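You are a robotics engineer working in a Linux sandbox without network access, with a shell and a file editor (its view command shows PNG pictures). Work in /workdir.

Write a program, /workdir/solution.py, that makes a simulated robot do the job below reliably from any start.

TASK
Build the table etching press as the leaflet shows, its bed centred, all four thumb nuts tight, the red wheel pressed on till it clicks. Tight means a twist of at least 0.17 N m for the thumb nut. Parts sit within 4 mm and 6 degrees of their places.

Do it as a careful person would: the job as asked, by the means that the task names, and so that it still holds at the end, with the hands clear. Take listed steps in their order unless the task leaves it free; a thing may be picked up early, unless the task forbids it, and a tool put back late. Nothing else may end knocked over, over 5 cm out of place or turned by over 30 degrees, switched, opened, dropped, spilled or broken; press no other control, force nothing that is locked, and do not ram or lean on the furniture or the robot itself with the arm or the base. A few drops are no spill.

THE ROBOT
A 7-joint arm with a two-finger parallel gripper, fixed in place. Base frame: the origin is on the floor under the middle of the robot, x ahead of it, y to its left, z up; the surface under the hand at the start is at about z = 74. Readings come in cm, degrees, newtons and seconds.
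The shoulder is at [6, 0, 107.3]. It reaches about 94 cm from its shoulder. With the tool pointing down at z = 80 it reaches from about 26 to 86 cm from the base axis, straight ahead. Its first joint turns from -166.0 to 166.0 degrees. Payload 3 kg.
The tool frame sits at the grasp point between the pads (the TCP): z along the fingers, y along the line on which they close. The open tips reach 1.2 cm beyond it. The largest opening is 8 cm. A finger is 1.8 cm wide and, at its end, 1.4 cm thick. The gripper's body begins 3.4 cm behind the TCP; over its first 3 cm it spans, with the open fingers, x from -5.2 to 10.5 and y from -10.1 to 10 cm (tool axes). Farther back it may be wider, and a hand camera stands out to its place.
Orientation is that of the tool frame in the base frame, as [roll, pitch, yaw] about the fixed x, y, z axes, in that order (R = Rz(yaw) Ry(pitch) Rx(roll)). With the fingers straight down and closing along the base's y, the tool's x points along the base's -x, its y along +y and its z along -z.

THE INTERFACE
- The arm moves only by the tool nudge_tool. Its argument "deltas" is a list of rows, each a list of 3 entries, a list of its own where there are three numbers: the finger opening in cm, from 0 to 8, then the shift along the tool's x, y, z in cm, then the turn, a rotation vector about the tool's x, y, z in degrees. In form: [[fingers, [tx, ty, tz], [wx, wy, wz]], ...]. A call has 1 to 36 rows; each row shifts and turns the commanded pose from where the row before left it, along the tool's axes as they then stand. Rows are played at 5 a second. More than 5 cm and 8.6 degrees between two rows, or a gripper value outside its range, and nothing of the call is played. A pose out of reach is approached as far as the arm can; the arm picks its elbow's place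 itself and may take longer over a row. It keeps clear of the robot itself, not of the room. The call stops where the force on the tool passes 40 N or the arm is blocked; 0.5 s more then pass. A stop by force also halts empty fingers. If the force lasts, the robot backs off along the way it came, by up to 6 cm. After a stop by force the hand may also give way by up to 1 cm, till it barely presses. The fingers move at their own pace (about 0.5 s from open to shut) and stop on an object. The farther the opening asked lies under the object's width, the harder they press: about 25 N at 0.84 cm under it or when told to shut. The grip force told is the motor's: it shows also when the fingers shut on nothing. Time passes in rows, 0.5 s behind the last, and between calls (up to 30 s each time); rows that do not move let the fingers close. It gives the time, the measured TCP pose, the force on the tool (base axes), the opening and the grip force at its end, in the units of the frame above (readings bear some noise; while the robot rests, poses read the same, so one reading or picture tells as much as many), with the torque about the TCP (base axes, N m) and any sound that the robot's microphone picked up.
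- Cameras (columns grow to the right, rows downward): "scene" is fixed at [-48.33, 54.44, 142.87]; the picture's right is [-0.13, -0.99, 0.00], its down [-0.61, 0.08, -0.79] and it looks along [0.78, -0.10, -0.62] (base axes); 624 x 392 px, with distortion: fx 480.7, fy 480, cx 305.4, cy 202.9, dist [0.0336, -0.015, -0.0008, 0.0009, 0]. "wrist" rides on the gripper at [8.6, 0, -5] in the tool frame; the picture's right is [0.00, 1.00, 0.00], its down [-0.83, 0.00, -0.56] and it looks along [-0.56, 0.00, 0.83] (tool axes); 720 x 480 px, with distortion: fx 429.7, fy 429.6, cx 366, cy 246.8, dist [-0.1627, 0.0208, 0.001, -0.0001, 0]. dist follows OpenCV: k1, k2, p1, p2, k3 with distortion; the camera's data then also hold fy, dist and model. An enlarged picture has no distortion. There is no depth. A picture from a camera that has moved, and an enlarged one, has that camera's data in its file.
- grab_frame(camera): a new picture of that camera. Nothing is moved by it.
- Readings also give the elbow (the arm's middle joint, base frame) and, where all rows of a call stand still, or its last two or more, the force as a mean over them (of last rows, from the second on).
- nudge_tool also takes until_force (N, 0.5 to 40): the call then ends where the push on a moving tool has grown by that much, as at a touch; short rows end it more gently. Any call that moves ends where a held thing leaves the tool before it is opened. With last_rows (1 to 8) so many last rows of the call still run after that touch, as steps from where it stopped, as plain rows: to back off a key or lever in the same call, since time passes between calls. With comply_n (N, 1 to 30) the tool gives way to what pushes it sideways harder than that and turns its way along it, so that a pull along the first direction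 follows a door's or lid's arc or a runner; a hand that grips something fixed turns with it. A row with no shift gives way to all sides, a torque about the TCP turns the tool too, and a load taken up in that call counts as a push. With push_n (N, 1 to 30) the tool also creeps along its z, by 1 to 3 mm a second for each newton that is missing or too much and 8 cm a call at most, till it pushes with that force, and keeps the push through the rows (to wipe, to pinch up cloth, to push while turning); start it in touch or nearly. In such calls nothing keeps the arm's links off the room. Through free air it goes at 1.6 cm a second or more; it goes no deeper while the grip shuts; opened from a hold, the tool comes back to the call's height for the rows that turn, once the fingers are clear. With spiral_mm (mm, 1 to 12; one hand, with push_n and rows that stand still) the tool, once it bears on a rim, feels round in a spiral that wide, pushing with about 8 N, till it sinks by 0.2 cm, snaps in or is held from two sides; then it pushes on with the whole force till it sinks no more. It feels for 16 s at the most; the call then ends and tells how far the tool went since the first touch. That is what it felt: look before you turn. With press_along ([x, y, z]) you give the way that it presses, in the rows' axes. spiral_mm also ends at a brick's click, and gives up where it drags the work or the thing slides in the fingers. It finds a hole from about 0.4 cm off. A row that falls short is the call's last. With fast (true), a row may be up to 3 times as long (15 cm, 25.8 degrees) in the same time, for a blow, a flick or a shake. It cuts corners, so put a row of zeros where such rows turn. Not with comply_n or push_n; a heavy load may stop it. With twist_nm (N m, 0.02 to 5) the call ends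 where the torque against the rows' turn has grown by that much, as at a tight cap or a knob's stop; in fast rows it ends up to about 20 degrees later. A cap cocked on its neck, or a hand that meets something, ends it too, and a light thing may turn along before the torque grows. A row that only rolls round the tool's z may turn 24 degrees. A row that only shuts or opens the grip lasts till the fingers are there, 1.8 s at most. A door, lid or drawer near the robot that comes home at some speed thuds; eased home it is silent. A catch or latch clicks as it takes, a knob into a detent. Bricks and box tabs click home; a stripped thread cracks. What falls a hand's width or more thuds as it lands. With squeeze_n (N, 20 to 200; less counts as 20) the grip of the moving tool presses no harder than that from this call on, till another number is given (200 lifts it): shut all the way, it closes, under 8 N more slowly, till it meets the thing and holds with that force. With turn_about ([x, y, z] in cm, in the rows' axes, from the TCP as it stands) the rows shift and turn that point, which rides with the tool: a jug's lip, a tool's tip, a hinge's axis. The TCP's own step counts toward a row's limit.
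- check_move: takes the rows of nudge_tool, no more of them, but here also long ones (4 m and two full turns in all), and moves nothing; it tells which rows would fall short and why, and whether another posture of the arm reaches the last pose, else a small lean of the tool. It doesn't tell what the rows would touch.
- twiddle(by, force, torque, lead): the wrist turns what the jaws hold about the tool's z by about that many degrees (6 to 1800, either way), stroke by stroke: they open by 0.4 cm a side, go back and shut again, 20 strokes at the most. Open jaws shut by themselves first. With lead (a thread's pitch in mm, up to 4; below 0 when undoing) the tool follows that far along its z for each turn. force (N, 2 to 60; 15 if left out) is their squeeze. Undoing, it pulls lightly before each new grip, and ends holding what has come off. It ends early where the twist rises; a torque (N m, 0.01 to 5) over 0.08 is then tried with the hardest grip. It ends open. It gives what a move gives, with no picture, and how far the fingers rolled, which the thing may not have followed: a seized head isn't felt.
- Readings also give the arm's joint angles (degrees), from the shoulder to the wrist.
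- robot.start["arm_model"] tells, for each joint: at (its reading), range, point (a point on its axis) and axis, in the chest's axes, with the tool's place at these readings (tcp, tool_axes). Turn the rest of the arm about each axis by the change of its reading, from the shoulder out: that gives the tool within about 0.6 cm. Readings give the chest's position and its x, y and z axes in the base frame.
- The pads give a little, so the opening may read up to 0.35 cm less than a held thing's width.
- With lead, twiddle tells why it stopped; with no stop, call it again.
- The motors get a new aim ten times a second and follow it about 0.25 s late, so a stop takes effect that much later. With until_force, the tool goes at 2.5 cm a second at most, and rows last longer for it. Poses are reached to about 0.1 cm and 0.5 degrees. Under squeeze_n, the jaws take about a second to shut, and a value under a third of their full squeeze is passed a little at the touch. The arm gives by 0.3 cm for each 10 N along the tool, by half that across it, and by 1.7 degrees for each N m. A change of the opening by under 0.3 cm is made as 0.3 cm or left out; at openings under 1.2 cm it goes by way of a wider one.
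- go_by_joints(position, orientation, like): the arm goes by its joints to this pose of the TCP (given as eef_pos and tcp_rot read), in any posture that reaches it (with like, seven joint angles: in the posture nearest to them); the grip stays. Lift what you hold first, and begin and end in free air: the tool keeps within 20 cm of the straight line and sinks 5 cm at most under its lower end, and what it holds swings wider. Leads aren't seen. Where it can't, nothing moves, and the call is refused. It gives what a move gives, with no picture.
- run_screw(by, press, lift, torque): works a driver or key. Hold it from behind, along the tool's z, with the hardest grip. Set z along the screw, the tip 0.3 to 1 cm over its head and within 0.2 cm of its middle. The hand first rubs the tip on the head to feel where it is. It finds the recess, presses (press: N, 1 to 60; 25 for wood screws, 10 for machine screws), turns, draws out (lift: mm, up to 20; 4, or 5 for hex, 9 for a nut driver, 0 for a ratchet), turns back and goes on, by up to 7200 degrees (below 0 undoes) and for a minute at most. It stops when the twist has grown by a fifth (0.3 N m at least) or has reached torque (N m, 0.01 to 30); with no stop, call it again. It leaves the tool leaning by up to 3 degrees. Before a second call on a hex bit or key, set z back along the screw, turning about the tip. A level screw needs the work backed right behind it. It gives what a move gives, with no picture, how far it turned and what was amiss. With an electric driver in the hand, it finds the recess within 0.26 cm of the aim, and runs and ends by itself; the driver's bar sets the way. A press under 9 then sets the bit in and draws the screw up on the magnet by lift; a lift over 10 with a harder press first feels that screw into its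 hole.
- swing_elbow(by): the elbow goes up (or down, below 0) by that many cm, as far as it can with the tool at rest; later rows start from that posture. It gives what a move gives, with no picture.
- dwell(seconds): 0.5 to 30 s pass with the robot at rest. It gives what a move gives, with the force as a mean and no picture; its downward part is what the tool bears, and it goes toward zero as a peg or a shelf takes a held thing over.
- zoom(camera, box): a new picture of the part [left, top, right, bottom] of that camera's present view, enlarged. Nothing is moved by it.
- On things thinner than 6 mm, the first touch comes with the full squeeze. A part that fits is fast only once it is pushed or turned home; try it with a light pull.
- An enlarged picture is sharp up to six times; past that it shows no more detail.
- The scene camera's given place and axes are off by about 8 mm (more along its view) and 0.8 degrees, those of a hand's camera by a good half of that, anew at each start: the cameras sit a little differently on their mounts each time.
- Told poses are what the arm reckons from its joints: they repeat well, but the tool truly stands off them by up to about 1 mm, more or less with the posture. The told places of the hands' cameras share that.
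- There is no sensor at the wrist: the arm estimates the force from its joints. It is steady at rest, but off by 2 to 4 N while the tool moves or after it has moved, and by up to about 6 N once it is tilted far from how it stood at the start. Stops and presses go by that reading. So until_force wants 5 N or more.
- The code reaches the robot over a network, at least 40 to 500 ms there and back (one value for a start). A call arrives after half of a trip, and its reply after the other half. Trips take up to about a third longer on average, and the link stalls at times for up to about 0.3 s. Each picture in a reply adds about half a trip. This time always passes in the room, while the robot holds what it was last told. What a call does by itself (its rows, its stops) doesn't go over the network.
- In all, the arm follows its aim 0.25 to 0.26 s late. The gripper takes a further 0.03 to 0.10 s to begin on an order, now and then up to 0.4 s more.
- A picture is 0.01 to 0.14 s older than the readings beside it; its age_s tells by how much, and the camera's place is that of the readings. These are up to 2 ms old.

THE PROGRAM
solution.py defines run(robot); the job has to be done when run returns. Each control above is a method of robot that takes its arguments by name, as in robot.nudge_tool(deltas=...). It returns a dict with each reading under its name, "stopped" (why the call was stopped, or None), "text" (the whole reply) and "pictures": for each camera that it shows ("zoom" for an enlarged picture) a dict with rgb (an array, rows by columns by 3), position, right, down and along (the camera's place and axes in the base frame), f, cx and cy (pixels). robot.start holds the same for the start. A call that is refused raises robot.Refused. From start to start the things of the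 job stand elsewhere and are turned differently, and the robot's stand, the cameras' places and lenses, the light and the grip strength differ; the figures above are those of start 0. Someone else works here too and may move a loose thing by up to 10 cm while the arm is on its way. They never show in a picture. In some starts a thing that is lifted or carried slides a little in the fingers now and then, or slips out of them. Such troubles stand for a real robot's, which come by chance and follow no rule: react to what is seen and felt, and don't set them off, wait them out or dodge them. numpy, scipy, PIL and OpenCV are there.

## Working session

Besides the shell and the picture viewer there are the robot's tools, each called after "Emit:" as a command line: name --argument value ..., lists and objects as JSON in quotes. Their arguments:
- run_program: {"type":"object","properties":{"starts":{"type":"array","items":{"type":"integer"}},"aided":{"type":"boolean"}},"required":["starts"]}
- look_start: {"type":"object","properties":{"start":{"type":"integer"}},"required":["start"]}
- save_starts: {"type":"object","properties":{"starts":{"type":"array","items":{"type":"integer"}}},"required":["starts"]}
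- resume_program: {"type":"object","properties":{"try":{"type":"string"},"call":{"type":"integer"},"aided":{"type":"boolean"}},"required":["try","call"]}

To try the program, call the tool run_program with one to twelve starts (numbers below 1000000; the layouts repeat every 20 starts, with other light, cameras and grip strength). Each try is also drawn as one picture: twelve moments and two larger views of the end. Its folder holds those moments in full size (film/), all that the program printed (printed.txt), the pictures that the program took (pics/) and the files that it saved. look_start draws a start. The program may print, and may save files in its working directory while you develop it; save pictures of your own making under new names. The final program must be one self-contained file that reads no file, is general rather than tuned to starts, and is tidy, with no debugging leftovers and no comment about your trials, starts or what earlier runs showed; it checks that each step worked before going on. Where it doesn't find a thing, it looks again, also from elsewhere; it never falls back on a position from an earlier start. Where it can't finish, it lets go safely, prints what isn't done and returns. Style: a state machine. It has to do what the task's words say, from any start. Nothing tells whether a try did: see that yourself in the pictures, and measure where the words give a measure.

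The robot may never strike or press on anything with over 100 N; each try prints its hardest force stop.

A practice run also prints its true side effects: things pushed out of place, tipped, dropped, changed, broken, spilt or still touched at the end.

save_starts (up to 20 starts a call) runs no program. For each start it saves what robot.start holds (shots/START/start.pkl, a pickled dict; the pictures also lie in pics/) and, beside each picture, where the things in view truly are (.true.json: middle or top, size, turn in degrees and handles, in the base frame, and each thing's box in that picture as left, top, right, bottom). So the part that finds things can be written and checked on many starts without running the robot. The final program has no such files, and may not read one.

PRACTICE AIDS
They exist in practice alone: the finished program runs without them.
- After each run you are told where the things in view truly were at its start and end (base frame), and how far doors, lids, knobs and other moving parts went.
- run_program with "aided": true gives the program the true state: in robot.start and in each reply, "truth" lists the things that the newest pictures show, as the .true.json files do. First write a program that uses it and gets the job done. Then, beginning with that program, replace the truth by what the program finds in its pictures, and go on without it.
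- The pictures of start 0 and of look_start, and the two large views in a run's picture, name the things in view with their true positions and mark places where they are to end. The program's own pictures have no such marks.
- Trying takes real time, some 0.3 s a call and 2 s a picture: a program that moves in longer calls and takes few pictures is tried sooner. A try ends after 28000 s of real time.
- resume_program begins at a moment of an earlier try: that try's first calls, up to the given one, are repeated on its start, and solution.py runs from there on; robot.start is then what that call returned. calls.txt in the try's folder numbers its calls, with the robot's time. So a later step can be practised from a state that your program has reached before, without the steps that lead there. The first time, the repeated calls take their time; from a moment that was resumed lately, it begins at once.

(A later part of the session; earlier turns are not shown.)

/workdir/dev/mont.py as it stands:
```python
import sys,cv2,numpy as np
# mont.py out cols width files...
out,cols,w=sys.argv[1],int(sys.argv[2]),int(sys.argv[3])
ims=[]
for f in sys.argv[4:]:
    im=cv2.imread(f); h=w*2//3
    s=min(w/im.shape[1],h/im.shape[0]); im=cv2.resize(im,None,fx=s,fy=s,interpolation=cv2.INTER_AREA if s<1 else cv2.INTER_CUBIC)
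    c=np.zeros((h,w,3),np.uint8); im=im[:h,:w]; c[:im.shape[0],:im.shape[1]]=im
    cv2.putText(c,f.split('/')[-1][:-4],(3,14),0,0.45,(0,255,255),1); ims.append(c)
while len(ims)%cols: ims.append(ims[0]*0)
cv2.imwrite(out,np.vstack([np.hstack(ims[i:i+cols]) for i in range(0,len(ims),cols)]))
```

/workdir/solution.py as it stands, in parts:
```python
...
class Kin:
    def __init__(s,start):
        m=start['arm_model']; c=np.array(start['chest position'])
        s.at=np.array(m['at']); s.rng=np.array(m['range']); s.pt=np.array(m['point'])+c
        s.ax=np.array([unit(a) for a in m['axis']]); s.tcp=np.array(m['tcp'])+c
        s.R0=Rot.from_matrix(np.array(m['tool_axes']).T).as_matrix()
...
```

View /workdir/my/b.jpg

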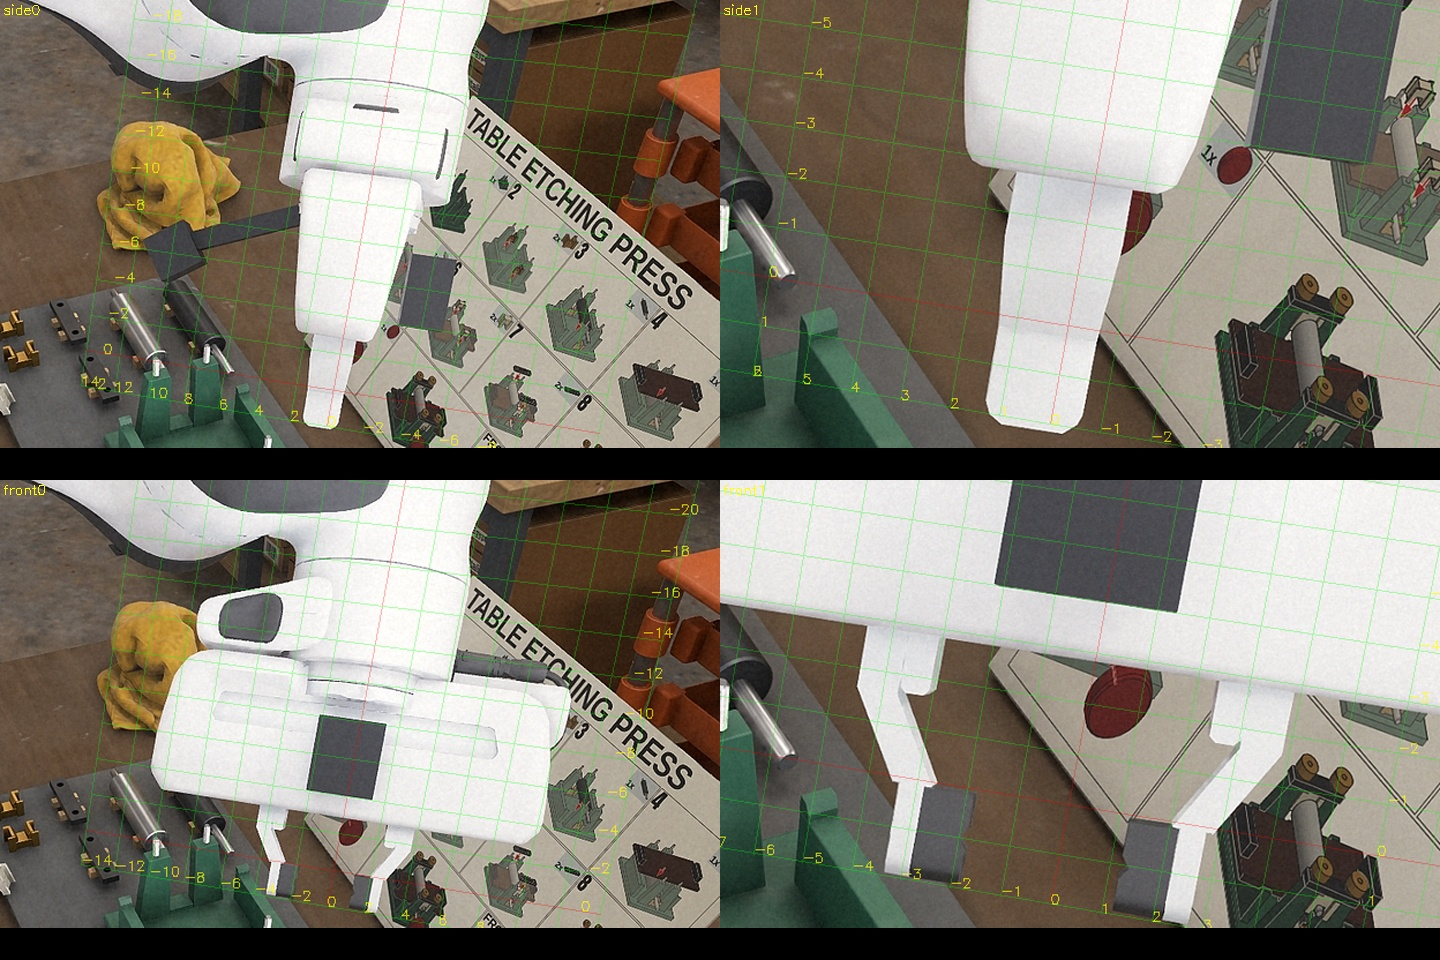

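```bash
mkdir -p /workdir/src && cd /workdir
cat > src/10_geom.py <<'EOF'
import itertools

import cv2
import numpy as np
from scipy.spatial import ConvexHull
from scipy.spatial.transform import Rotation

# ---------------------------------------------------------------------------
# Geometry. Lengths are in cm, angles in degrees, poses are 4 x 4 matrices.
# ---------------------------------------------------------------------------

X, Y, Z = np.eye(3)


def unit(v):
    v = np.asarray(v, float)
    return v / np.maximum(np.linalg.norm(v, axis=-1, keepdims=True), 1e-12)


def pose(position=(0, 0, 0), rotation=np.eye(3)):
    T = np.eye(4)
    T[:3, :3], T[:3, 3] = rotation, position
    return T


def shift(x, y, z):
    return pose((x, y, z))


def spin(rotvec):
    return pose(rotation=cv2.Rodrigues(np.radians(np.asarray(rotvec, float)))[0])


def inverse(T):
    return pose(-T[:3, :3].T @ T[:3, 3], T[:3, :3].T)


def apply(T, points):
    return np.asarray(points, float) @ T[:3, :3].T + T[:3, 3]


def rotvec_of(T):
    return Rotation.from_matrix(T[:3, :3]).as_rotvec(degrees=True)


def angle_between(a, b):
    return float(np.degrees(np.arccos(np.clip(unit(a) @ unit(b), -1, 1))))


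def bearing_of(v):
    return float(np.degrees(np.arctan2(v[1], v[0])))


def swing(a, b):
    """The smallest turn that takes direction a to direction b."""
    return spin(unit(np.cross(a, b)) * angle_between(a, b))


def turned_in_place(T, turn):
    return pose(T[:3, 3], turn[:3, :3] @ T[:3, :3])


def gap(A, B):
    """Distance and angle between two poses."""
    return np.linalg.norm(A[:3, 3] - B[:3, 3]), np.linalg.norm(rotvec_of(inverse(A) @ B))


def blend(A, B, share):
    turn = spin(share * rotvec_of(inverse(A) @ B))
    return pose((1 - share) * A[:3, 3] + share * B[:3, 3], (A @ turn)[:3, :3])


def box(xs, ys, zs):
    return np.array(list(itertools.product(xs, ys, zs)), float)


def prism(xs, outline):
    """A (y, z) outline drawn out along x."""
    return np.array([(x, y, z) for x in xs for y, z in outline], float)


def lathe(profile, sides=24):
    """A (radius, z) profile turned about z."""
    angles = np.arange(sides) * 2 * np.pi / sides
    return np.array([(r * np.cos(a), r * np.sin(a), z) for r, z in profile for a in angles])


def mirrored(piece, xs=(1, -1), ys=(1, -1)):
    return [piece * (sx, sy, 1) for sx in xs for sy in ys]


class Solid:
    """A body made of convex pieces, with points spread over its edges and its skin."""

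    def __init__(self, pieces, step, rims=()):
        self.pieces = pieces
        self.corners = np.vstack(pieces)
        self.radius = np.linalg.norm(self.corners, axis=1).max()
        hulls = [ConvexHull(piece) for piece in pieces]
        planes = [np.unique(hull.equations.round(6), axis=0) for hull in hulls]
        self.planes = np.vstack(planes)
        self.first_plane = np.cumsum([0] + [len(p) for p in planes[:-1]])
        rows = []
        for index, hull in enumerate(hulls):
            edges = np.array(list(self._edge_points(hull, step)))
            others = np.delete(self._piece_distances(edges[:, :3]), index, axis=1)
            rows.append(edges[(others > 0.01).all(axis=1)])
        for centre, radius, facing in rims:
            for out in lathe([(1, 0)], 20):
                rows.append(np.r_[centre + radius * out, np.cross(Z, out), facing * Z, facing * Z, 1])
        rows = np.vstack(rows)
        self.points, self.tangents, self.left, self.right = np.split(rows[:, :12], 4, axis=1)
        self.sharp = rows[:, 12] > 0
        self.skin = np.vstack([self._skin_points(hull, 2 * step) for hull in hulls])

    @staticmethod
    def _edge_points(hull, step):
        for i, neighbours in enumerate(hull.neighbors):
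            for k, j in enumerate(neighbours):
                left, right = hull.equations[i, :3], hull.equations[j, :3]
                if j < i or left @ right > 0.9999:
                    continue
                a, b = hull.points[np.delete(hull.simplices[i], k)]
                count = max(1, round(np.linalg.norm(b - a) / step))
                for share in (np.arange(count) + 0.5) / count:
                    yield np.r_[a + share * (b - a), unit(b - a), left, right, left @ right < 0.83]

    @staticmethod
    def _skin_points(hull, step):
        points = []
        for a, b, c in hull.points[hull.simplices]:
            n = int(max(map(np.linalg.norm, (a - b, b - c, c - a))) / step) + 1
            points += [a + (b - a) * i / n + (c - a) * j / n for i in range(n + 1) for j in range(n + 1 - i)]
        points = np.array(points)
        return points[np.unique(np.round(points / step * 1.5), axis=0, return_index=True)[1]]

    def _piece_distances(self, points):
        return np.maximum.reduceat(points @ self.planes[:, :3].T + self.planes[:, 3], self.first_plane, axis=1)

    def distance(self, points):
        """A lower bound of each point's distance from the body; below 0 inside it."""
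        return self._piece_distances(points).min(axis=1)

    def hides(self, points, eye, margin=-0.01):
        """Which points the body, grown by a margin, hides from the eye."""
        start = points @ self.planes[:, :3].T + self.planes[:, 3] - margin
        rate = self.planes[:, :3] @ eye + self.planes[:, 3] - margin - start
        cross = -start / np.where(np.abs(rate) < 1e-9, 1e-9, rate)
        enter = np.maximum.reduceat(np.where(rate <= -1e-9, cross, 0), self.first_plane, axis=1)
        leave = np.minimum.reduceat(np.where(rate > -1e-9, cross, 1), self.first_plane, axis=1)
        return (np.maximum(enter, 0) < np.minimum(leave, 1)).any(axis=1)

    def seen_edges(self, eye):
        """Indices of the edge points that show as an edge from the eye."""
        rays = eye - self.points
        left, right = (self.left * rays).sum(1) > 0, (self.right * rays).sum(1) > 0
        index = np.flatnonzero((left != right) | (left & self.sharp))
        return index[~self.hides(self.points[index], eye)]


EOF
cat > src/20_view.py <<'EOF'
# ---------------------------------------------------------------------------
# Pictures, and the fitting of solids to their edges
# ---------------------------------------------------------------------------

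class View:
    """A picture with its camera. `screens` are (solid, pose) pairs that stand in the way."""

    def __init__(self, picture, mount_error=np.eye(4), screens=()):
        axes = np.array([picture["right"], picture["down"], picture["along"]]).T
        self.told = pose(picture["position"], Rotation.from_matrix(axes).as_matrix())
        self.correct(mount_error)
        self.screens = list(screens)
        self.focal = np.array([picture["f"], picture.get("fy", picture["f"])])
        self.centre = np.array([picture["cx"], picture["cy"]])
        self.rgb = np.ascontiguousarray(picture["rgb"], np.uint8)
        if picture.get("dist") is not None:
            K = np.array([[self.focal[0], 0, self.centre[0]], [0, self.focal[1], self.centre[1]], [0, 0, 1]])
            self.rgb = cv2.undistort(self.rgb, K, np.asarray(picture["dist"], float))
        self.size = np.array(self.rgb.shape[1::-1])
        self.tone = np.log(cv2.GaussianBlur(self.rgb.astype(np.float32), (0, 0), 0.8) + 40)

    def correct(self, mount_error):
        self.pose = self.told @ mount_error
        self.eye = self.pose[:3, 3]

    def project(self, points):
        local = (np.asarray(points) - self.eye) @ self.pose[:3, :3]
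        return local[..., :2] / np.maximum(local[..., 2:], 0.1) * self.focal + self.centre

    def ray(self, pixel):
        return unit(self.pose[:3, :3] @ np.r_[(np.asarray(pixel) - self.centre) / self.focal, 1])

    def at_height(self, pixel, height):
        ray = self.ray(pixel)
        return self.eye + ray * (height - self.eye[2]) / min(ray[2], -1e-3)

    def pixels_per_cm(self, point):
        return self.focal[0] / max((point - self.eye) @ self.pose[:3, 2], 1.0)

    def shows(self, points, border=3):
        pixels = self.project(points)
        shown = ((pixels > border) & (pixels < self.size - 1 - border)).all(axis=1)
        for solid, T in self.screens:
            back = inverse(T)
            shown &= ~solid.hides(apply(back, points), apply(back, self.eye), 0.06)
        return shown

    def edges_of(self, solid, T):
        """The solid's edge points in view: indices, places, pixels and normals in the picture."""
        index = solid.seen_edges(apply(inverse(T), self.eye))
        index = index[self.shows(apply(T, solid.points[index]))]
        points = apply(T, solid.points[index])
        pixels = self.project(points)
        along = self.project(points + 0.01 * solid.tangents[index] @ T[:3, :3].T) - pixels
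        keep = np.linalg.norm(along, axis=1) > 0.003 * self.pixels_per_cm(T[:3, 3])
        return index[keep], points[keep], pixels[keep], unit(along[keep])[:, ::-1] * (1, -1)

    def steps_across(self, pixels, normals, reach):
        """Offsets and strengths of the colour steps that lie along each normal."""
        offsets = np.arange(-reach - 2, reach + 3, dtype=float)
        grid = pixels[:, None] + offsets[:, None] * normals[:, None]
        side = (normals[:, ::-1] * (1, -1))[:, None]
        profile = sum(cv2.remap(self.tone, (grid + k * side).astype(np.float32), None, cv2.INTER_LINEAR,
                                borderMode=cv2.BORDER_REPLICATE) for k in (-3, -1.5, 0, 1.5, 3)) / 5
        slope = np.linalg.norm(profile[:, 2:] - profile[:, :-2], axis=2)
        before, here, after = slope[:, :-2], slope[:, 1:-1], slope[:, 2:]
        peak = (here >= before) & (here > after)
        fine = 0.5 * (before - after) / np.minimum(before - 2 * here + after, -1e-6)
        return offsets[2:-2] + np.where(peak, fine, 0), peak * here ** 2 / (here ** 2 + 0.1 ** 2)

    def pixel_rates(self, points, normals):
        """Pixels that each point moves along its normal for a cm along the base axes."""
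        local = (points - self.eye) @ self.pose[:3, :3]
        across = normals * self.focal / local[:, 2:]
        return np.c_[across, -(across * local[:, :2]).sum(1) / local[:, 2]] @ self.pose[:3, :3].T


def match_edges(view, solid, T, spread):
    """Pair the solid's edges with picture edges about `spread` cm away.

    Gives the points, their rates, the misses (both in units of the spread) and weights.
    """
    _, points, pixels, normals = view.edges_of(solid, T)
    if not len(points):
        return points, points, np.zeros(0), np.zeros(0)
    width = max(spread * view.pixels_per_cm(T[:3, 3]), 1.0)
    offsets, strengths = view.steps_across(pixels, normals, int(2.5 * width) + 1)
    likely = strengths * np.exp(-0.5 * (offsets / width) ** 2)
    misses = (likely ** 2 * offsets).sum(1) / ((likely ** 2).sum(1) + 1e-12)
    return points, view.pixel_rates(points, normals) / width, misses / width, likely.max(axis=1)


def fit_pose(views, solid, T, spreads, slack=(1.0, 20.0), prior=None):
    """Move a solid till its edges lie on those in the views; gives its pose and a score from 0 to 1.

    `slack` is how far (cm, degrees) the pose may be off `prior`, alike or for each of the solid's axes.
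    """
    prior = T if prior is None else prior
    stiffness = 3 / np.r_[np.ones(3) * slack[0], np.radians(np.ones(3) * slack[1])] ** 2
    score = 0.0
    for spread in spreads:
        points, rates, misses, weights = map(np.concatenate, zip(*[match_edges(v, solid, T, spread) for v in views]))
        if len(points) < 8:
            return T, 0.0
        rates = rates @ T[:3, :3]
        J = np.c_[rates, np.cross(apply(inverse(T), points), rates)]
        back = inverse(T) @ prior
        pull = stiffness * np.r_[back[:3, 3], np.radians(rotvec_of(back))]
        step = np.linalg.solve((J.T * weights) @ J + np.diag(stiffness), (J.T * weights) @ misses + pull)
        T = T @ pose(step[:3]) @ spin(np.degrees(step[3:]))
        score = float(weights.mean())
    return T, score


def fit_mount(views, solid, T, mount_error, spreads):
    """Fit an upright solid's place and the camera's error on its mount together."""
    for spread in spreads:
        normal, right = np.diag([0.1, 0.1, 0.1, 1, 4, 4, 4, 1e4, 1e4, 1e4]), np.zeros(10)
        for view in views:
            view.correct(mount_error)
            points, rates, misses, weights = match_edges(view, solid, T, spread)
            local = rates @ view.pose[:3, :3]
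            J = np.c_[rates, np.cross(points - T[:3, 3], rates)[:, 2],
                      -local, -np.cross(apply(inverse(view.pose), points), local)]
            normal += (J.T * weights) @ J
            right += (J.T * weights) @ misses
        step = np.linalg.solve(normal, right)
        T = pose(step[:3]) @ turned_in_place(T, spin(Z * np.degrees(step[3])))
        mount_error = mount_error @ pose(step[4:7]) @ spin(np.degrees(step[7:]))
    for view in views:
        view.correct(mount_error)
    return T, mount_error


EOF
cat > dev/tools.py <<'EOF'
import pickle,glob,sys
for f in sorted(glob.glob('/workdir/src/[0-8]*.py')): exec(compile(open(f).read(),f,'exec'))
np.set_printoptions(precision=3,suppress=True,linewidth=170)
def load(f,E=np.eye(4)): return View(pickle.load(open(f,'rb')),E)
def draw(v,items,out=None,up=1):
    im=cv2.resize(v.rgb[...,::-1],None,fx=up,fy=up,interpolation=cv2.INTER_CUBIC)
    for s,T in items:
        for p in v.edges_of(s,T)[2]:
            cv2.circle(im,tuple(np.round(((p+.5)*up-.5)*8).astype(int)),9,(255,0,255),-1,cv2.LINE_AA,3)
    if out: cv2.imwrite(out,im)
    return im
def faces(views,solid,T,spread=0.05):
    "offset of each face, symmetric faces pooled"
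    keys={};rows=[]
    for v in views:
        idx=v.edges_of(solid,T)[0]
        pts,rates,miss,w=match_edges(v,solid,T,spread)
        for i,r,m,ww in zip(idx,rates@T[:3,:3],miss,w):
            n=np.array([solid.left[i],solid.right[i]])
            if n[0]@n[1]>.9999: continue
            d=np.linalg.pinv(n); row={}
            for k in range(2):
                key=(round(abs(n[k,0]),2),round(abs(n[k,1]),2),round(n[k,2],2),round(n[k]@solid.points[i],2))
                j=keys.setdefault(key,len(keys)); row[j]=row.get(j,0)+r@d[:,k]
            rows.append((row,m,ww))
    J=np.zeros((len(rows),len(keys)))
    for i,(row,_,_) in enumerate(rows):
        for j,x in row.items(): J[i,j]=x
    m=np.array([r[1] for r in rows]);w=np.array([r[2] for r in rows])
    H=(J.T*w)@J+np.eye(len(keys))*100; s=np.linalg.solve(H,(J.T*w)@m); sd=np.sqrt(np.diag(np.linalg.inv(H)))
    for k,j in sorted(keys.items()):
        if sd[j]<.04: print('  n',np.array(k[:3]),'d %.2f -> %.3f (%.3f)'%(k[3],k[3]+s[j],sd[j]))
def tri(vs,pix):
    A=np.zeros((3,3));b=np.zeros(3)
    for v,p in zip(vs,pix):
        d=v.ray(p);M=np.eye(3)-np.outer(d,d);A+=M;b+=M@v.eye
    return np.linalg.solve(A,b)
def onplane(v,p,T,ax,val):
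    e=apply(inverse(T),v.eye); d=T[:3,:3].T@v.ray(p); return e+d*(val-e[ax])/d[ax]
EOF
cat > /tmp/a.py <<'EOF'
exec(open('/workdir/dev/tools.py').read())
F=shift(42.8,40,74.9)@spin(Z*-45)
t=load('runs/003_start1/frame_topz.pkl');f=load('runs/003_start1/frame_frontz.pkl');r=load('runs/003_start1/frame_rightz.pkl')
print(t.size,f.size,r.size)
k=482/480
def P(n,vs,px): print(n,apply(inverse(F),tri(vs,np.array(px)*k)))
P('stud',[t,f,r],[(200,176),(927-720,325),(425,761-480)])
P('stud',[t,f,r],[(200,299),(947-720,366),(299,760-480)])
P('stud',[t,f,r],[(516,177),(1232-720,325),(404,864-480)])
P('posttop',[t,r],[(196,159),(445,710-480)])
P('posttop',[t,r],[(195,317),(275,709-480)])
P('lip',[t,f,r],[(244,104),(941-720,168),(507,661-480)])
P('basecorner',[t,f,r],[(211,111),(892-720,76),(522,553-480)])
print(onplane(f,np.array((1080-720,152))*k,F,1,-6.8),onplane(f,np.array((1080-720,93))*k,F,1,-6.8))
for p in [(269,574),(456,575),(337,574),(389,574),(360,582),(333,700),(391,700),(326,709)]: print(p,onplane(r,(np.array(p)-(0,480))*k,F,0,7.2))
EOF
python3 /tmp/a.py
```

```text
[720 482] [720 482] [720 482]
stud [ 6.522 -2.601 10.617]
stud [ 6.583  2.516 10.589]
stud [-6.595 -2.55  10.591]
posttop [ 7.242 -3.507  8.676]
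posttop [7.326 3.528 8.677]
lip [ 5.738 -6.709  5.196]
basecorner [ 8.313 -7.377  0.762]
[-0.081 -6.8    4.591] [-0.087 -6.8    1.227]
(269, 574) [7.2   4.506 1.063]
(456, 575) [ 7.2   -4.339  1.087]
(337, 574) [7.2   1.289 1.048]
(389, 574) [ 7.2   -1.172  1.037]
(360, 582) [7.2   0.199 1.553]
(333, 700) [7.2   1.299 8.158]
(391, 700) [ 7.2   -1.109  8.148]
(326, 709) [7.2   1.576 8.601]
```

```bash
cd /workdir && cat > src/15_parts.py <<'EOF'
# ---------------------------------------------------------------------------
# The kit. Each part is drawn in the axes it has in the finished press: x along the
# rollers towards the wheel, y along the bed towards the leaflet, z up from the board.
# ---------------------------------------------------------------------------

def along_x(piece):
    return piece[:, [2, 0, 1]]


def flanges(half_height):
    return mirrored(box((0.8, 1.05), (0.92, 1.7), (-half_height, half_height)))


def roller(reach):
    return [along_x(lathe([(1.5, -5.4), (1.5, 5.4)])), along_x(lathe([(0.5, -7.8), (0.5, reach)], 16))]


STUDS = [(x, y) for y in (2.6, -2.6) for x in (-6.5, 6.5)]
FRAME = Solid(
    [box((-8.5, 8.5), (-7.5, 7.5), (0, 1))]
    + mirrored(prism((5.8, 7.2), [(1.25, 1), (4.5, 1), (3.5, 8.8), (1.5, 8.8), (1.25, 8.3)]))
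    + mirrored(box((5.8, 7.2), (-1.25, 1.25), (1, 1.6)), ys=(1,))
    + mirrored(box((-5.7, 5.7), (5.7, 6.7), (1, 4.5)), xs=(1,))
    + mirrored(box((5.15, 5.7), (5.7, 6.7), (4.5, 5.2)))
    + [lathe([(0.3, 8.8), (0.3, 10.88), (0.18, 11)], 16) + (x, y, 0) for x, y in STUDS], 0.5)
BRONZE = Solid(
    [box((-0.75, 0.75), (-1.2, 1.2), (-1, -0.1))]
    + mirrored(prism((-0.75, 0.75), [(0.55, -0.1), (1.2, -0.1), (1.2, 1), (0.9, 1), (0.55, 0.6)]), xs=(1,))
    + flanges(1), 0.2)
NYLON = Solid(
    [box((-0.75, 0.75), (-1.2, 1.2), (0, 1.25))]
    + mirrored(prism((-0.75, 0.75), [(0.55, 0), (1.2, 0), (1.2, -1.25), (0.9, -1.25), (0.55, -0.85)]), xs=(1,))
    + flanges(1.25), 0.2)
DRIVE_ROLLER = Solid(roller(10.0), 0.5)
TOP_ROLLER = Solid(roller(7.8), 0.5)
BED = Solid([box((-5, 5), (-10, 10), (-1.3, -0.5))] + mirrored(box((-2.5, 2.5), (8.8, 10), (-0.5, 1.3)), xs=(1,)), 0.4)
YOKE = Solid([box((-0.9, 0.9), (-3.8, 3.8), (-0.4, 0.4))], 0.25,
             rims=[(np.array([0, y, 0.4 * side]), 0.38, side) for y in (-2.6, 2.6) for side in (-1, 1)])
NUT = Solid([lathe([(1.25, -0.25), (1.25, 0.75)], 12), lathe([(0.7, -0.75), (0.7, -0.25)], 12)], 0.2,
            rims=[(0.75 * side * Z, 0.33, side) for side in (-1, 1)])
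WHEEL = Solid([along_x(lathe([(2.5, -0.3), (2.7, -0.1), (2.7, 1.0), (2.5, 1.2)])),
               along_x(lathe([(1.1, -1.2), (1.1, -0.3)]))], 0.3)


EOF
cat > /tmp/a.py <<'EOF'
exec(open('/workdir/dev/tools.py').read())
import time
F=shift(42.8,40,74.9)@spin(Z*-45)
D='runs/004_start1/'
vs=[load(D+f'fr{i}.pkl') for i in range(6)]+[load(D+'slot.pkl'),load(D+'stud.pkl')]
t=time.time()
F,E=fit_mount(vs,FRAME,F,np.eye(4),[.4,.4,.3,.2,.15,.1,.1,.07,.05,.05,.04,.04])
print(time.time()-t,F[:3,3],bearing_of(F[:3,0]),E[:3,3],rotvec_of(E))
for v in vs:
    T,s=fit_pose([v],FRAME,F,[.05]*4,(1,.01)); print((inverse(F)@T)[:3,3],s)
faces(vs,FRAME,F,.07)
pickle.dump((F,E),open('/tmp/FE.pkl','wb'))
for i in (1,4,6,7): draw(vs[i],[(FRAME,F)],f'/tmp/f{i}.png')
EOF
python3 /tmp/a.py;  python3 dev/mont.py my/b.jpg 2 720 /tmp/f[1467].png
```

```text
0.3412506580352783 [42.8   40.104 74.935] -45.175881882201125 [0.065 0.598 0.061] [ 0.751  0.03  -0.226]
[-0.004 -0.005  0.155] 0.3633418372129783
[ 0.006 -0.031  0.06 ] 0.4171553797740366
[-0.056 -0.011 -0.048] 0.4224307385474472
[ 0.043  0.003 -0.051] 0.4508982220895918
[-0.019 -0.03   0.035] 0.418121055468126
[ 0.034 -0.034  0.034] 0.48568317163350244
[ 0.002 -0.01   0.028] 0.3881751074358295
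[-0.053  0.025 -0.096] 0.41609599683204274
  n [ 0.  0. -1.] d 0.00 -> -0.014 (0.017)
  n [0. 0. 1.] d 1.00 -> 1.014 (0.014)
  n [0. 0. 1.] d 1.60 -> 1.575 (0.015)
  n [0. 0. 1.] d 4.50 -> 4.571 (0.012)
  n [0. 0. 1.] d 5.20 -> 5.285 (0.018)
  n [0. 0. 1.] d 8.80 -> 8.823 (0.007)
  n [0. 0. 1.] d 11.00 -> 10.960 (0.006)
  n [0.   0.89 0.45] d 2.59 -> 2.634 (0.009)
  n [0.   0.99 0.13] d 4.59 -> 4.623 (0.004)
  n [0. 1. 0.] d -5.70 -> -5.617 (0.006)
  n [0. 1. 0.] d -1.25 -> -1.255 (0.004)
  n [ 0.  1. -0.] d 6.70 -> 6.708 (0.005)
  n [0. 1. 0.] d 7.50 -> 7.497 (0.006)
  n [0.14 0.7  0.7 ] d 5.10 -> 5.088 (0.010)
  n [0.14 0.7  0.7 ] d 6.91 -> 6.898 (0.011)
  n [0.14 0.7  0.7 ] d 8.74 -> 8.704 (0.011)
  n [0.14 0.7  0.7 ] d 10.55 -> 10.515 (0.010)
  n [ 0.2   0.98 -0.  ] d -3.52 -> -3.522 (0.009)
  n [ 0.2   0.98 -0.  ] d -0.99 -> -0.996 (0.010)
  n [0.2  0.98 0.  ] d 1.58 -> 1.553 (0.014)
  n [ 0.2   0.98 -0.  ] d 4.11 -> 4.089 (0.010)
  n [0.4  0.59 0.7 ] d 3.71 -> 3.684 (0.010)
  n [0.4  0.59 0.7 ] d 6.79 -> 6.746 (0.011)
  n [0.4  0.59 0.7 ] d 8.86 -> 8.843 (0.012)
  n [0.4  0.59 0.7 ] d 11.95 -> 11.926 (0.011)
  n [0.56 0.83 0.  ] d -5.48 -> -5.485 (0.013)
  n [0.56 0.83 0.  ] d -1.16 -> -1.188 (0.014)
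  n [0.56 0.83 0.  ] d 1.74 -> 1.730 (0.012)
  n [0.56 0.83 0.  ] d 6.07 -> 6.057 (0.014)
  n [0.59 0.4  0.7 ] d 2.94 -> 2.911 (0.010)
  n [0.59 0.4  0.7 ] d 5.00 -> 4.956 (0.011)
  n [0.59 0.4  0.7 ] d 10.66 -> 10.648 (0.011)
  n [0.59 0.4  0.7 ] d 12.72 -> 12.695 (0.011)
  n [0.7  0.14 0.7 ] d 2.91 -> 2.880 (0.010)
  n [0.7  0.14 0.7 ] d 3.64 -> 3.602 (0.011)
  n [0.7  0.14 0.7 ] d 12.02 -> 12.009 (0.011)
  n [0.7  0.14 0.7 ] d 12.74 -> 12.722 (0.011)
  n [0.83 0.56 0.  ] d -6.55 -> -6.569 (0.016)
  n [ 0.83  0.56 -0.  ] d -3.67 -> -3.695 (0.014)
  n [ 0.83  0.56 -0.  ] d 4.25 -> 4.243 (0.012)
  n [ 0.83  0.56 -0.  ] d 7.14 -> 7.120 (0.016)
  n [ 0.98  0.2  -0.  ] d -6.59 -> -6.610 (0.015)
  n [ 0.98  0.2  -0.  ] d -5.57 -> -5.588 (0.016)
  n [ 0.98  0.2  -0.  ] d 6.16 -> 6.155 (0.013)
  n [ 0.98  0.2  -0.  ] d 7.18 -> 7.167 (0.012)
  n [ 1.  0. -0.] d -5.80 -> -5.844 (0.005)
  n [ 1.  0. -0.] d -5.15 -> -5.166 (0.018)
  n [ 1.  0. -0.] d 5.70 -> 5.718 (0.008)
  n [1. 0. 0.] d 7.20 -> 7.198 (0.004)
  n [ 1.  0. -0.] d 8.50 -> 8.484 (0.007)
```

View /workdir/my/b.jpg

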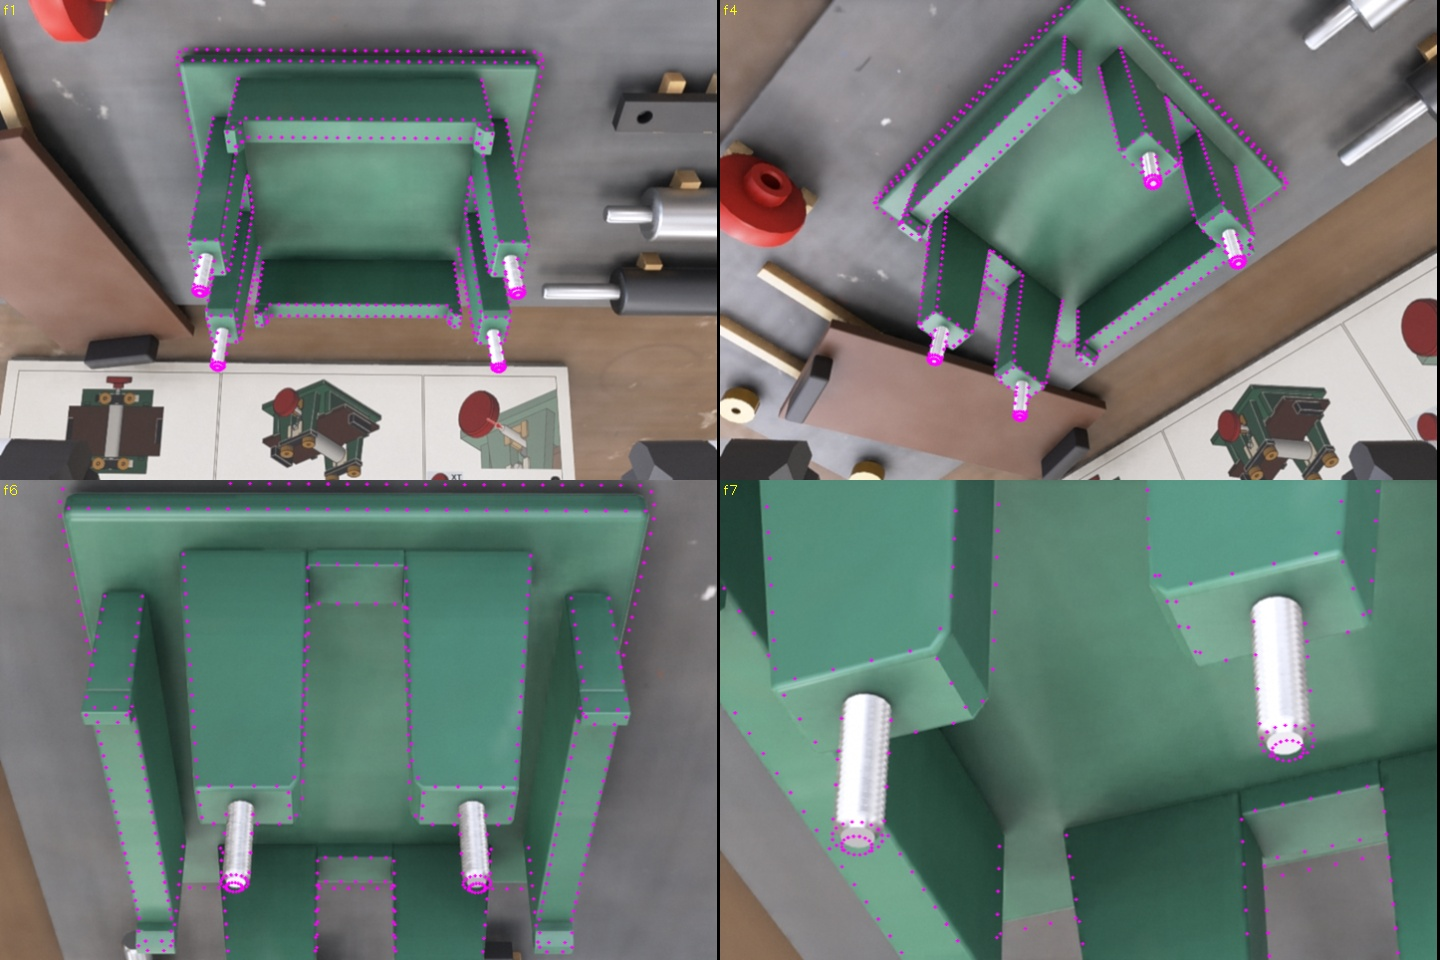

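```bash
cd /workdir && python3 - <<'EOF'
import cv2,pickle,numpy as np
ims=[]
for n in ('op3','op1.5','op0'):
    im=cv2.imread(f'runs/005_start1/{n}.png')[350:480,216:516]
    ims.append(cv2.resize((255*(im/255.)**.6).astype(np.uint8),None,fx=2.5,fy=2.5,interpolation=cv2.INTER_CUBIC))
a=np.vstack(ims)
ims=[]
for s in (2,7,14):
    im=pickle.load(open(f'shots/{s}/start.pkl','rb'))['pictures']['wrist']['rgb'][...,::-1]
    im=np.hstack([im[350:480,40:190],im[350:480,500:650]])
    ims.append(cv2.resize((255*(im/255.)**.6).astype(np.uint8),None,fx=2.5,fy=2.5,interpolation=cv2.INTER_CUBIC))
cv2.imwrite('my/a.jpg',np.hstack([a,np.vstack(ims)]))
for s in range(20):
    p=pickle.load(open(f'shots/{s}/start.pkl','rb'))['pictures']['wrist']
    print(s,p['f'],p['fy'],p['cx'],p['cy'],p['dist'],p['rgb'].shape)
EOF
```

```text
0 429.7 429.6 366.0 246.8 [-1.627e-01  2.080e-02  1.000e-03 -1.000e-04  0.000e+00] (480, 720, 3)
1 429.7 429.6 366.0 246.8 [-1.627e-01  2.080e-02  1.000e-03 -1.000e-04  0.000e+00] (480, 720, 3)
2 429.7 429.6 366.0 246.8 [-1.627e-01  2.080e-02  1.000e-03 -1.000e-04  0.000e+00] (480, 720, 3)
3 429.7 429.6 366.0 246.8 [-1.627e-01  2.080e-02  1.000e-03 -1.000e-04  0.000e+00] (480, 720, 3)
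4 429.7 429.6 366.0 246.8 [-1.627e-01  2.080e-02  1.000e-03 -1.000e-04  0.000e+00] (480, 720, 3)
5 429.7 429.6 366.0 246.8 [-1.627e-01  2.080e-02  1.000e-03 -1.000e-04  0.000e+00] (480, 720, 3)
6 429.7 429.6 366.0 246.8 [-1.627e-01  2.080e-02  1.000e-03 -1.000e-04  0.000e+00] (480, 720, 3)
7 429.7 429.6 366.0 246.8 [-1.627e-01  2.080e-02  1.000e-03 -1.000e-04  0.000e+00] (480, 720, 3)
8 429.7 429.6 366.0 246.8 [-1.627e-01  2.080e-02  1.000e-03 -1.000e-04  0.000e+00] (480, 720, 3)
9 429.7 429.6 366.0 246.8 [-1.627e-01  2.080e-02  1.000e-03 -1.000e-04  0.000e+00] (480, 720, 3)
10 429.7 429.6 366.0 246.8 [-1.627e-01  2.080e-02  1.000e-03 -1.000e-04  0.000e+00] (480, 720, 3)
11 429.7 429.6 366.0 246.8 [-1.627e-01  2.080e-02  1.000e-03 -1.000e-04  0.000e+00] (480, 720, 3)
12 429.7 429.6 366.0 246.8 [-1.627e-01  2.080e-02  1.000e-03 -1.000e-04  0.000e+00] (480, 720, 3)
13 429.7 429.6 366.0 246.8 [-1.627e-01  2.080e-02  1.000e-03 -1.000e-04  0.000e+00] (480, 720, 3)
14 429.7 429.6 366.0 246.8 [-1.627e-01  2.080e-02  1.000e-03 -1.000e-04  0.000e+00] (480, 720, 3)
15 429.7 429.6 366.0 246.8 [-1.627e-01  2.080e-02  1.000e-03 -1.000e-04  0.000e+00] (480, 720, 3)
16 429.7 429.6 366.0 246.8 [-1.627e-01  2.080e-02  1.000e-03 -1.000e-04  0.000e+00] (480, 720, 3)
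17 429.7 429.6 366.0 246.8 [-1.627e-01  2.080e-02  1.000e-03 -1.000e-04  0.000e+00] (480, 720, 3)
18 429.7 429.6 366.0 246.8 [-1.627e-01  2.080e-02  1.000e-03 -1.000e-04  0.000e+00] (480, 720, 3)
19 429.7 429.6 366.0 246.8 [-1.627e-01  2.080e-02  1.000e-03 -1.000e-04  0.000e+00] (480, 720, 3)
```

View /workdir/my/a.jpg

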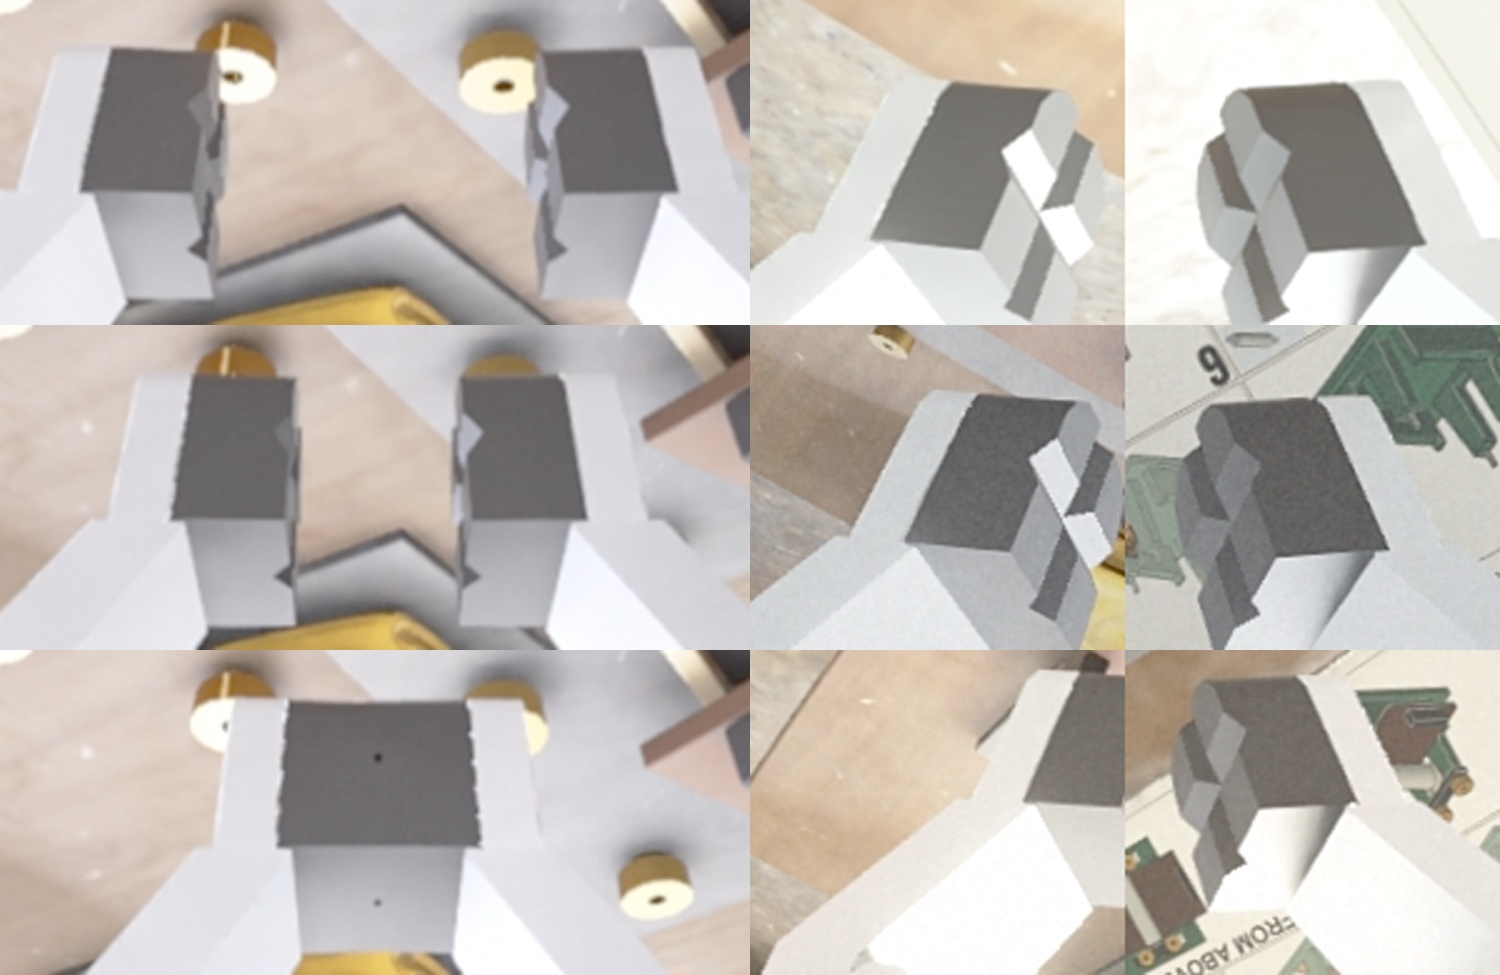

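```bash
cd /workdir && python3 - <<'EOF'
import re
s=open('src/15_parts.py').read()
s=s.replace("""mirrored(prism((5.8, 7.2), [(1.25, 1), (4.5, 1), (3.5, 8.8), (1.5, 8.8), (1.25, 8.3)]))""","""mirrored(np.vstack([prism((5.8, 7.2), [(1.25, 1), (4.5, 1), (3.6, 8.4), (1.25, 8.4)]),
                          box((5.92, 7.08), (1.5, 3.6), (8.8,))]))""")
s=s.replace("(5.7, 6.7), (1, 4.5)","(5.65, 6.7), (1, 4.6)").replace("(5.7, 6.7), (4.5, 5.2)","(5.65, 6.7), (4.6, 5.3)").replace("[(0.3, 8.8), (0.3, 10.88), (0.18, 11)]","[(0.29, 8.8), (0.29, 10.8), (0.17, 11)]")
open('src/15_parts.py','w').write(s)
s=open('dev/tools.py').read()
s=s.replace("if sd[j]<.04: print","if sd[j]<.04 and (k[0]==0 or k[1]==0): print")
open('dev/tools.py','w').write(s)
EOF
cat > /tmp/a.py <<'EOF'
exec(open('/workdir/dev/tools.py').read())
F,E=pickle.load(open('/tmp/FE.pkl','rb'))
D='runs/004_start1/'
S=[.3,.3,.2,.2,.1,.1,.07,.05,.05,.04]
def part(names,solid,Ts,show):
    vs=[load(D+n+'.pkl',E) for n in names]
    T,s=max((fit_pose(vs,solid,F@T,S) for T in Ts),key=lambda a:a[1])
    print(names,(inverse(F)@T)[:3,3],rotvec_of(inverse(F)@T),s)
    for v in vs:   # take out the arm's error across each view
        T2,_=fit_pose([v],solid,T,[.05,.04,.03,.03],(.05,.01)); d=T2[:3,3]-T[:3,3]; a=v.pose[:3,2]; d-=a*(a@d)
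        v.told=pose(-d)@v.told; v.correct(E)
    faces(vs,solid,T,.04)
    for n,v in zip(names,vs): draw(v,[(solid,T)],f'/tmp/{n}.png')
part(['br0','br1','br3'],BRONZE,[shift(-23,-11.5,1)],1)
part(['ny0','ny1','ny3'],NYLON,[shift(-17.5,-16.3,.9)@spin(X*20)@spin(Z*-33)],1)
part(['nu0','nu1'],NUT,[shift(28.9,-4.5,.75)@spin(Z*a) for a in (0,10,20)],1)
part(['yo0','yo1'],YOKE,[shift(-16.5,-5,1.3)@spin(Z*90)],1)
part(['wh0','wh2','fr4'],WHEEL,[shift(11.2,-12.4,2.7)],1)
part(['ro0','ro1','ro2'],DRIVE_ROLLER,[shift(-21.5,8,1.6)],1)
part(['ro0','ro1'],TOP_ROLLER,[shift(-21.5,1.6,1.6)],1)
part(['be0','be1','fr4'],BED,[shift(18.6,6,2.1)@spin(Z*13)@spin(X*-9)],1)
EOF
python3 /tmp/a.py;  python3 dev/mont.py my/b.jpg 3 540 /tmp/{br1,br3,ny1,nu1,wh0,ro0,be0,be1,yo1}.png
```

```text
['br0', 'br1', 'br3'] [-22.991 -11.467   0.957] [-1.381  0.103 -0.12 ] 0.6671369691768115
  n [ 0.  0. -1.] d 1.00 -> 0.977 (0.018)
  n [0. 0. 1.] d -0.10 -> -0.048 (0.029)
  n [0. 0. 1.] d 1.00 -> 0.993 (0.006)
  n [0.   0.75 0.66] d -0.02 -> -0.016 (0.006)
  n [0. 1. 0.] d -0.92 -> -0.904 (0.009)
  n [0. 1. 0.] d -0.55 -> -0.540 (0.006)
  n [0. 1. 0.] d 1.20 -> 1.187 (0.007)
  n [ 0.  1. -0.] d 1.70 -> 1.676 (0.009)
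  n [ 1.  0. -0.] d -0.80 -> -0.793 (0.004)
  n [ 1.  0. -0.] d 0.75 -> 0.741 (0.004)
  n [ 1.  0. -0.] d 1.05 -> 1.021 (0.005)
['ny0', 'ny1', 'ny3'] [-17.491 -16.19    0.84 ] [ 19.23   -5.227 -32.896] 0.5975472530610016
  n [ 0.  0. -1.] d 0.00 -> 0.019 (0.037)
  n [ 0.  0. -1.] d 1.25 -> 1.234 (0.023)
  n [0. 0. 1.] d 1.25 -> 1.229 (0.010)
  n [ 0.    0.75 -0.66] d 0.15 -> 0.138 (0.024)
  n [0. 1. 0.] d -0.92 -> -0.895 (0.008)
  n [ 0.  1. -0.] d -0.55 -> -0.534 (0.019)
  n [0. 1. 0.] d 1.20 -> 1.184 (0.006)
  n [ 0.  1. -0.] d 1.70 -> 1.680 (0.006)
  n [ 1.  0. -0.] d -0.80 -> -0.789 (0.004)
  n [ 1.  0. -0.] d 0.75 -> 0.750 (0.004)
  n [ 1.  0. -0.] d 1.05 -> 1.027 (0.004)
['nu0', 'nu1'] [28.848 -4.282  0.723] [-1.216  0.289 10.644] 0.5794273859019392
  n [ 0.  0. -1.] d 0.25 -> 0.255 (0.017)
  n [0. 0. 1.] d 0.75 -> 0.746 (0.011)
['yo0', 'yo1'] [-16.467  -4.945   1.182] [-0.843  1.981 90.335] 0.6549505080217642
  n [ 0.  0. -1.] d 0.40 -> 0.353 (0.016)
  n [0. 0. 1.] d 0.40 -> 0.387 (0.008)
  n [0. 1. 0.] d 3.80 -> 3.776 (0.009)
  n [ 1.  0. -0.] d 0.90 -> 0.887 (0.005)
['wh0', 'wh2', 'fr4'] [ 11.186 -12.352   2.585] [-0.59   0.127 -0.205] 0.5293206974912278
  n [0.   0.13 0.99] d 2.68 -> 2.675 (0.017)
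  n [0.   0.38 0.92] d 2.68 -> 2.678 (0.017)
  n [0.   0.61 0.79] d 2.68 -> 2.668 (0.017)
  n [0.   0.79 0.61] d 2.68 -> 2.668 (0.013)
  n [ 0.    0.92 -0.38] d 2.68 -> 2.658 (0.017)
  n [0.   0.92 0.38] d 2.68 -> 2.663 (0.017)
  n [ 0.    0.99 -0.13] d 1.09 -> 1.071 (0.031)
  n [ 0.    0.99 -0.13] d 2.68 -> 2.654 (0.024)
  n [0.   0.99 0.13] d 1.09 -> 1.093 (0.023)
  n [0.   0.99 0.13] d 2.68 -> 2.659 (0.013)
  n [1. 0. 0.] d 0.30 -> 0.269 (0.015)
  n [ 1.  0. -0.] d 1.20 -> 1.190 (0.006)
['ro0', 'ro1', 'ro2'] [-21.566   7.976   1.372] [-6.298 -0.437  0.178] 0.39623193759764647
  n [0.   0.13 0.99] d 1.49 -> 1.455 (0.034)
  n [0.   0.2  0.98] d 0.49 -> 0.463 (0.035)
  n [0.   0.38 0.92] d 1.49 -> 1.475 (0.022)
  n [ 0.    0.56 -0.83] d 0.49 -> 0.479 (0.018)
  n [0.   0.56 0.83] d 0.49 -> 0.494 (0.016)
  n [ 0.    0.61 -0.79] d 1.49 -> 1.475 (0.030)
  n [0.   0.61 0.79] d 1.49 -> 1.488 (0.035)
  n [0.   0.79 0.61] d 1.49 -> 1.487 (0.021)
  n [ 0.    0.83 -0.56] d 0.49 -> 0.476 (0.019)
  n [0.   0.83 0.56] d 0.49 -> 0.491 (0.014)
  n [0.   0.92 0.38] d 1.49 -> 1.452 (0.030)
  n [ 0.    0.98 -0.2 ] d 0.49 -> 0.480 (0.016)
  n [0.   0.98 0.2 ] d 0.49 -> 0.486 (0.023)
  n [ 0.    0.99 -0.13] d 1.49 -> 1.470 (0.013)
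  n [0.   0.99 0.13] d 1.49 -> 1.450 (0.035)
  n [1. 0. 0.] d 5.40 -> 5.399 (0.010)
  n [1. 0. 0.] d 10.00 -> 9.971 (0.016)
['ro0', 'ro1'] [-21.536   1.775   1.23 ] [ 9.777 -0.701 -0.528] 0.4357802355627512
  n [0.   0.79 0.61] d 1.49 -> 1.487 (0.010)
  n [ 0.    0.83 -0.56] d 0.49 -> 0.469 (0.016)
  n [0.   0.83 0.56] d 0.49 -> 0.476 (0.017)
  n [0.   0.92 0.38] d 1.49 -> 1.488 (0.025)
  n [0.   0.98 0.2 ] d 0.49 -> 0.511 (0.026)
  n [1. 0. 0.] d 5.40 -> 5.382 (0.013)
  n [1. 0. 0.] d 7.80 -> 7.791 (0.016)
['be0', 'be1', 'fr4'] [18.485  6.124  1.899] [-8.689 -0.248 13.104] 0.39238851135066843
  n [ 0.  0. -1.] d 1.30 -> 1.274 (0.015)
  n [0. 0. 1.] d -0.50 -> -0.508 (0.007)
  n [0. 0. 1.] d 1.30 -> 1.273 (0.010)
  n [0. 1. 0.] d -8.80 -> -8.800 (0.008)
  n [0. 1. 0.] d 10.00 -> 9.985 (0.007)
  n [ 1.  0. -0.] d 2.50 -> 2.476 (0.015)
  n [ 1.  0. -0.] d 5.00 -> 4.993 (0.007)
```

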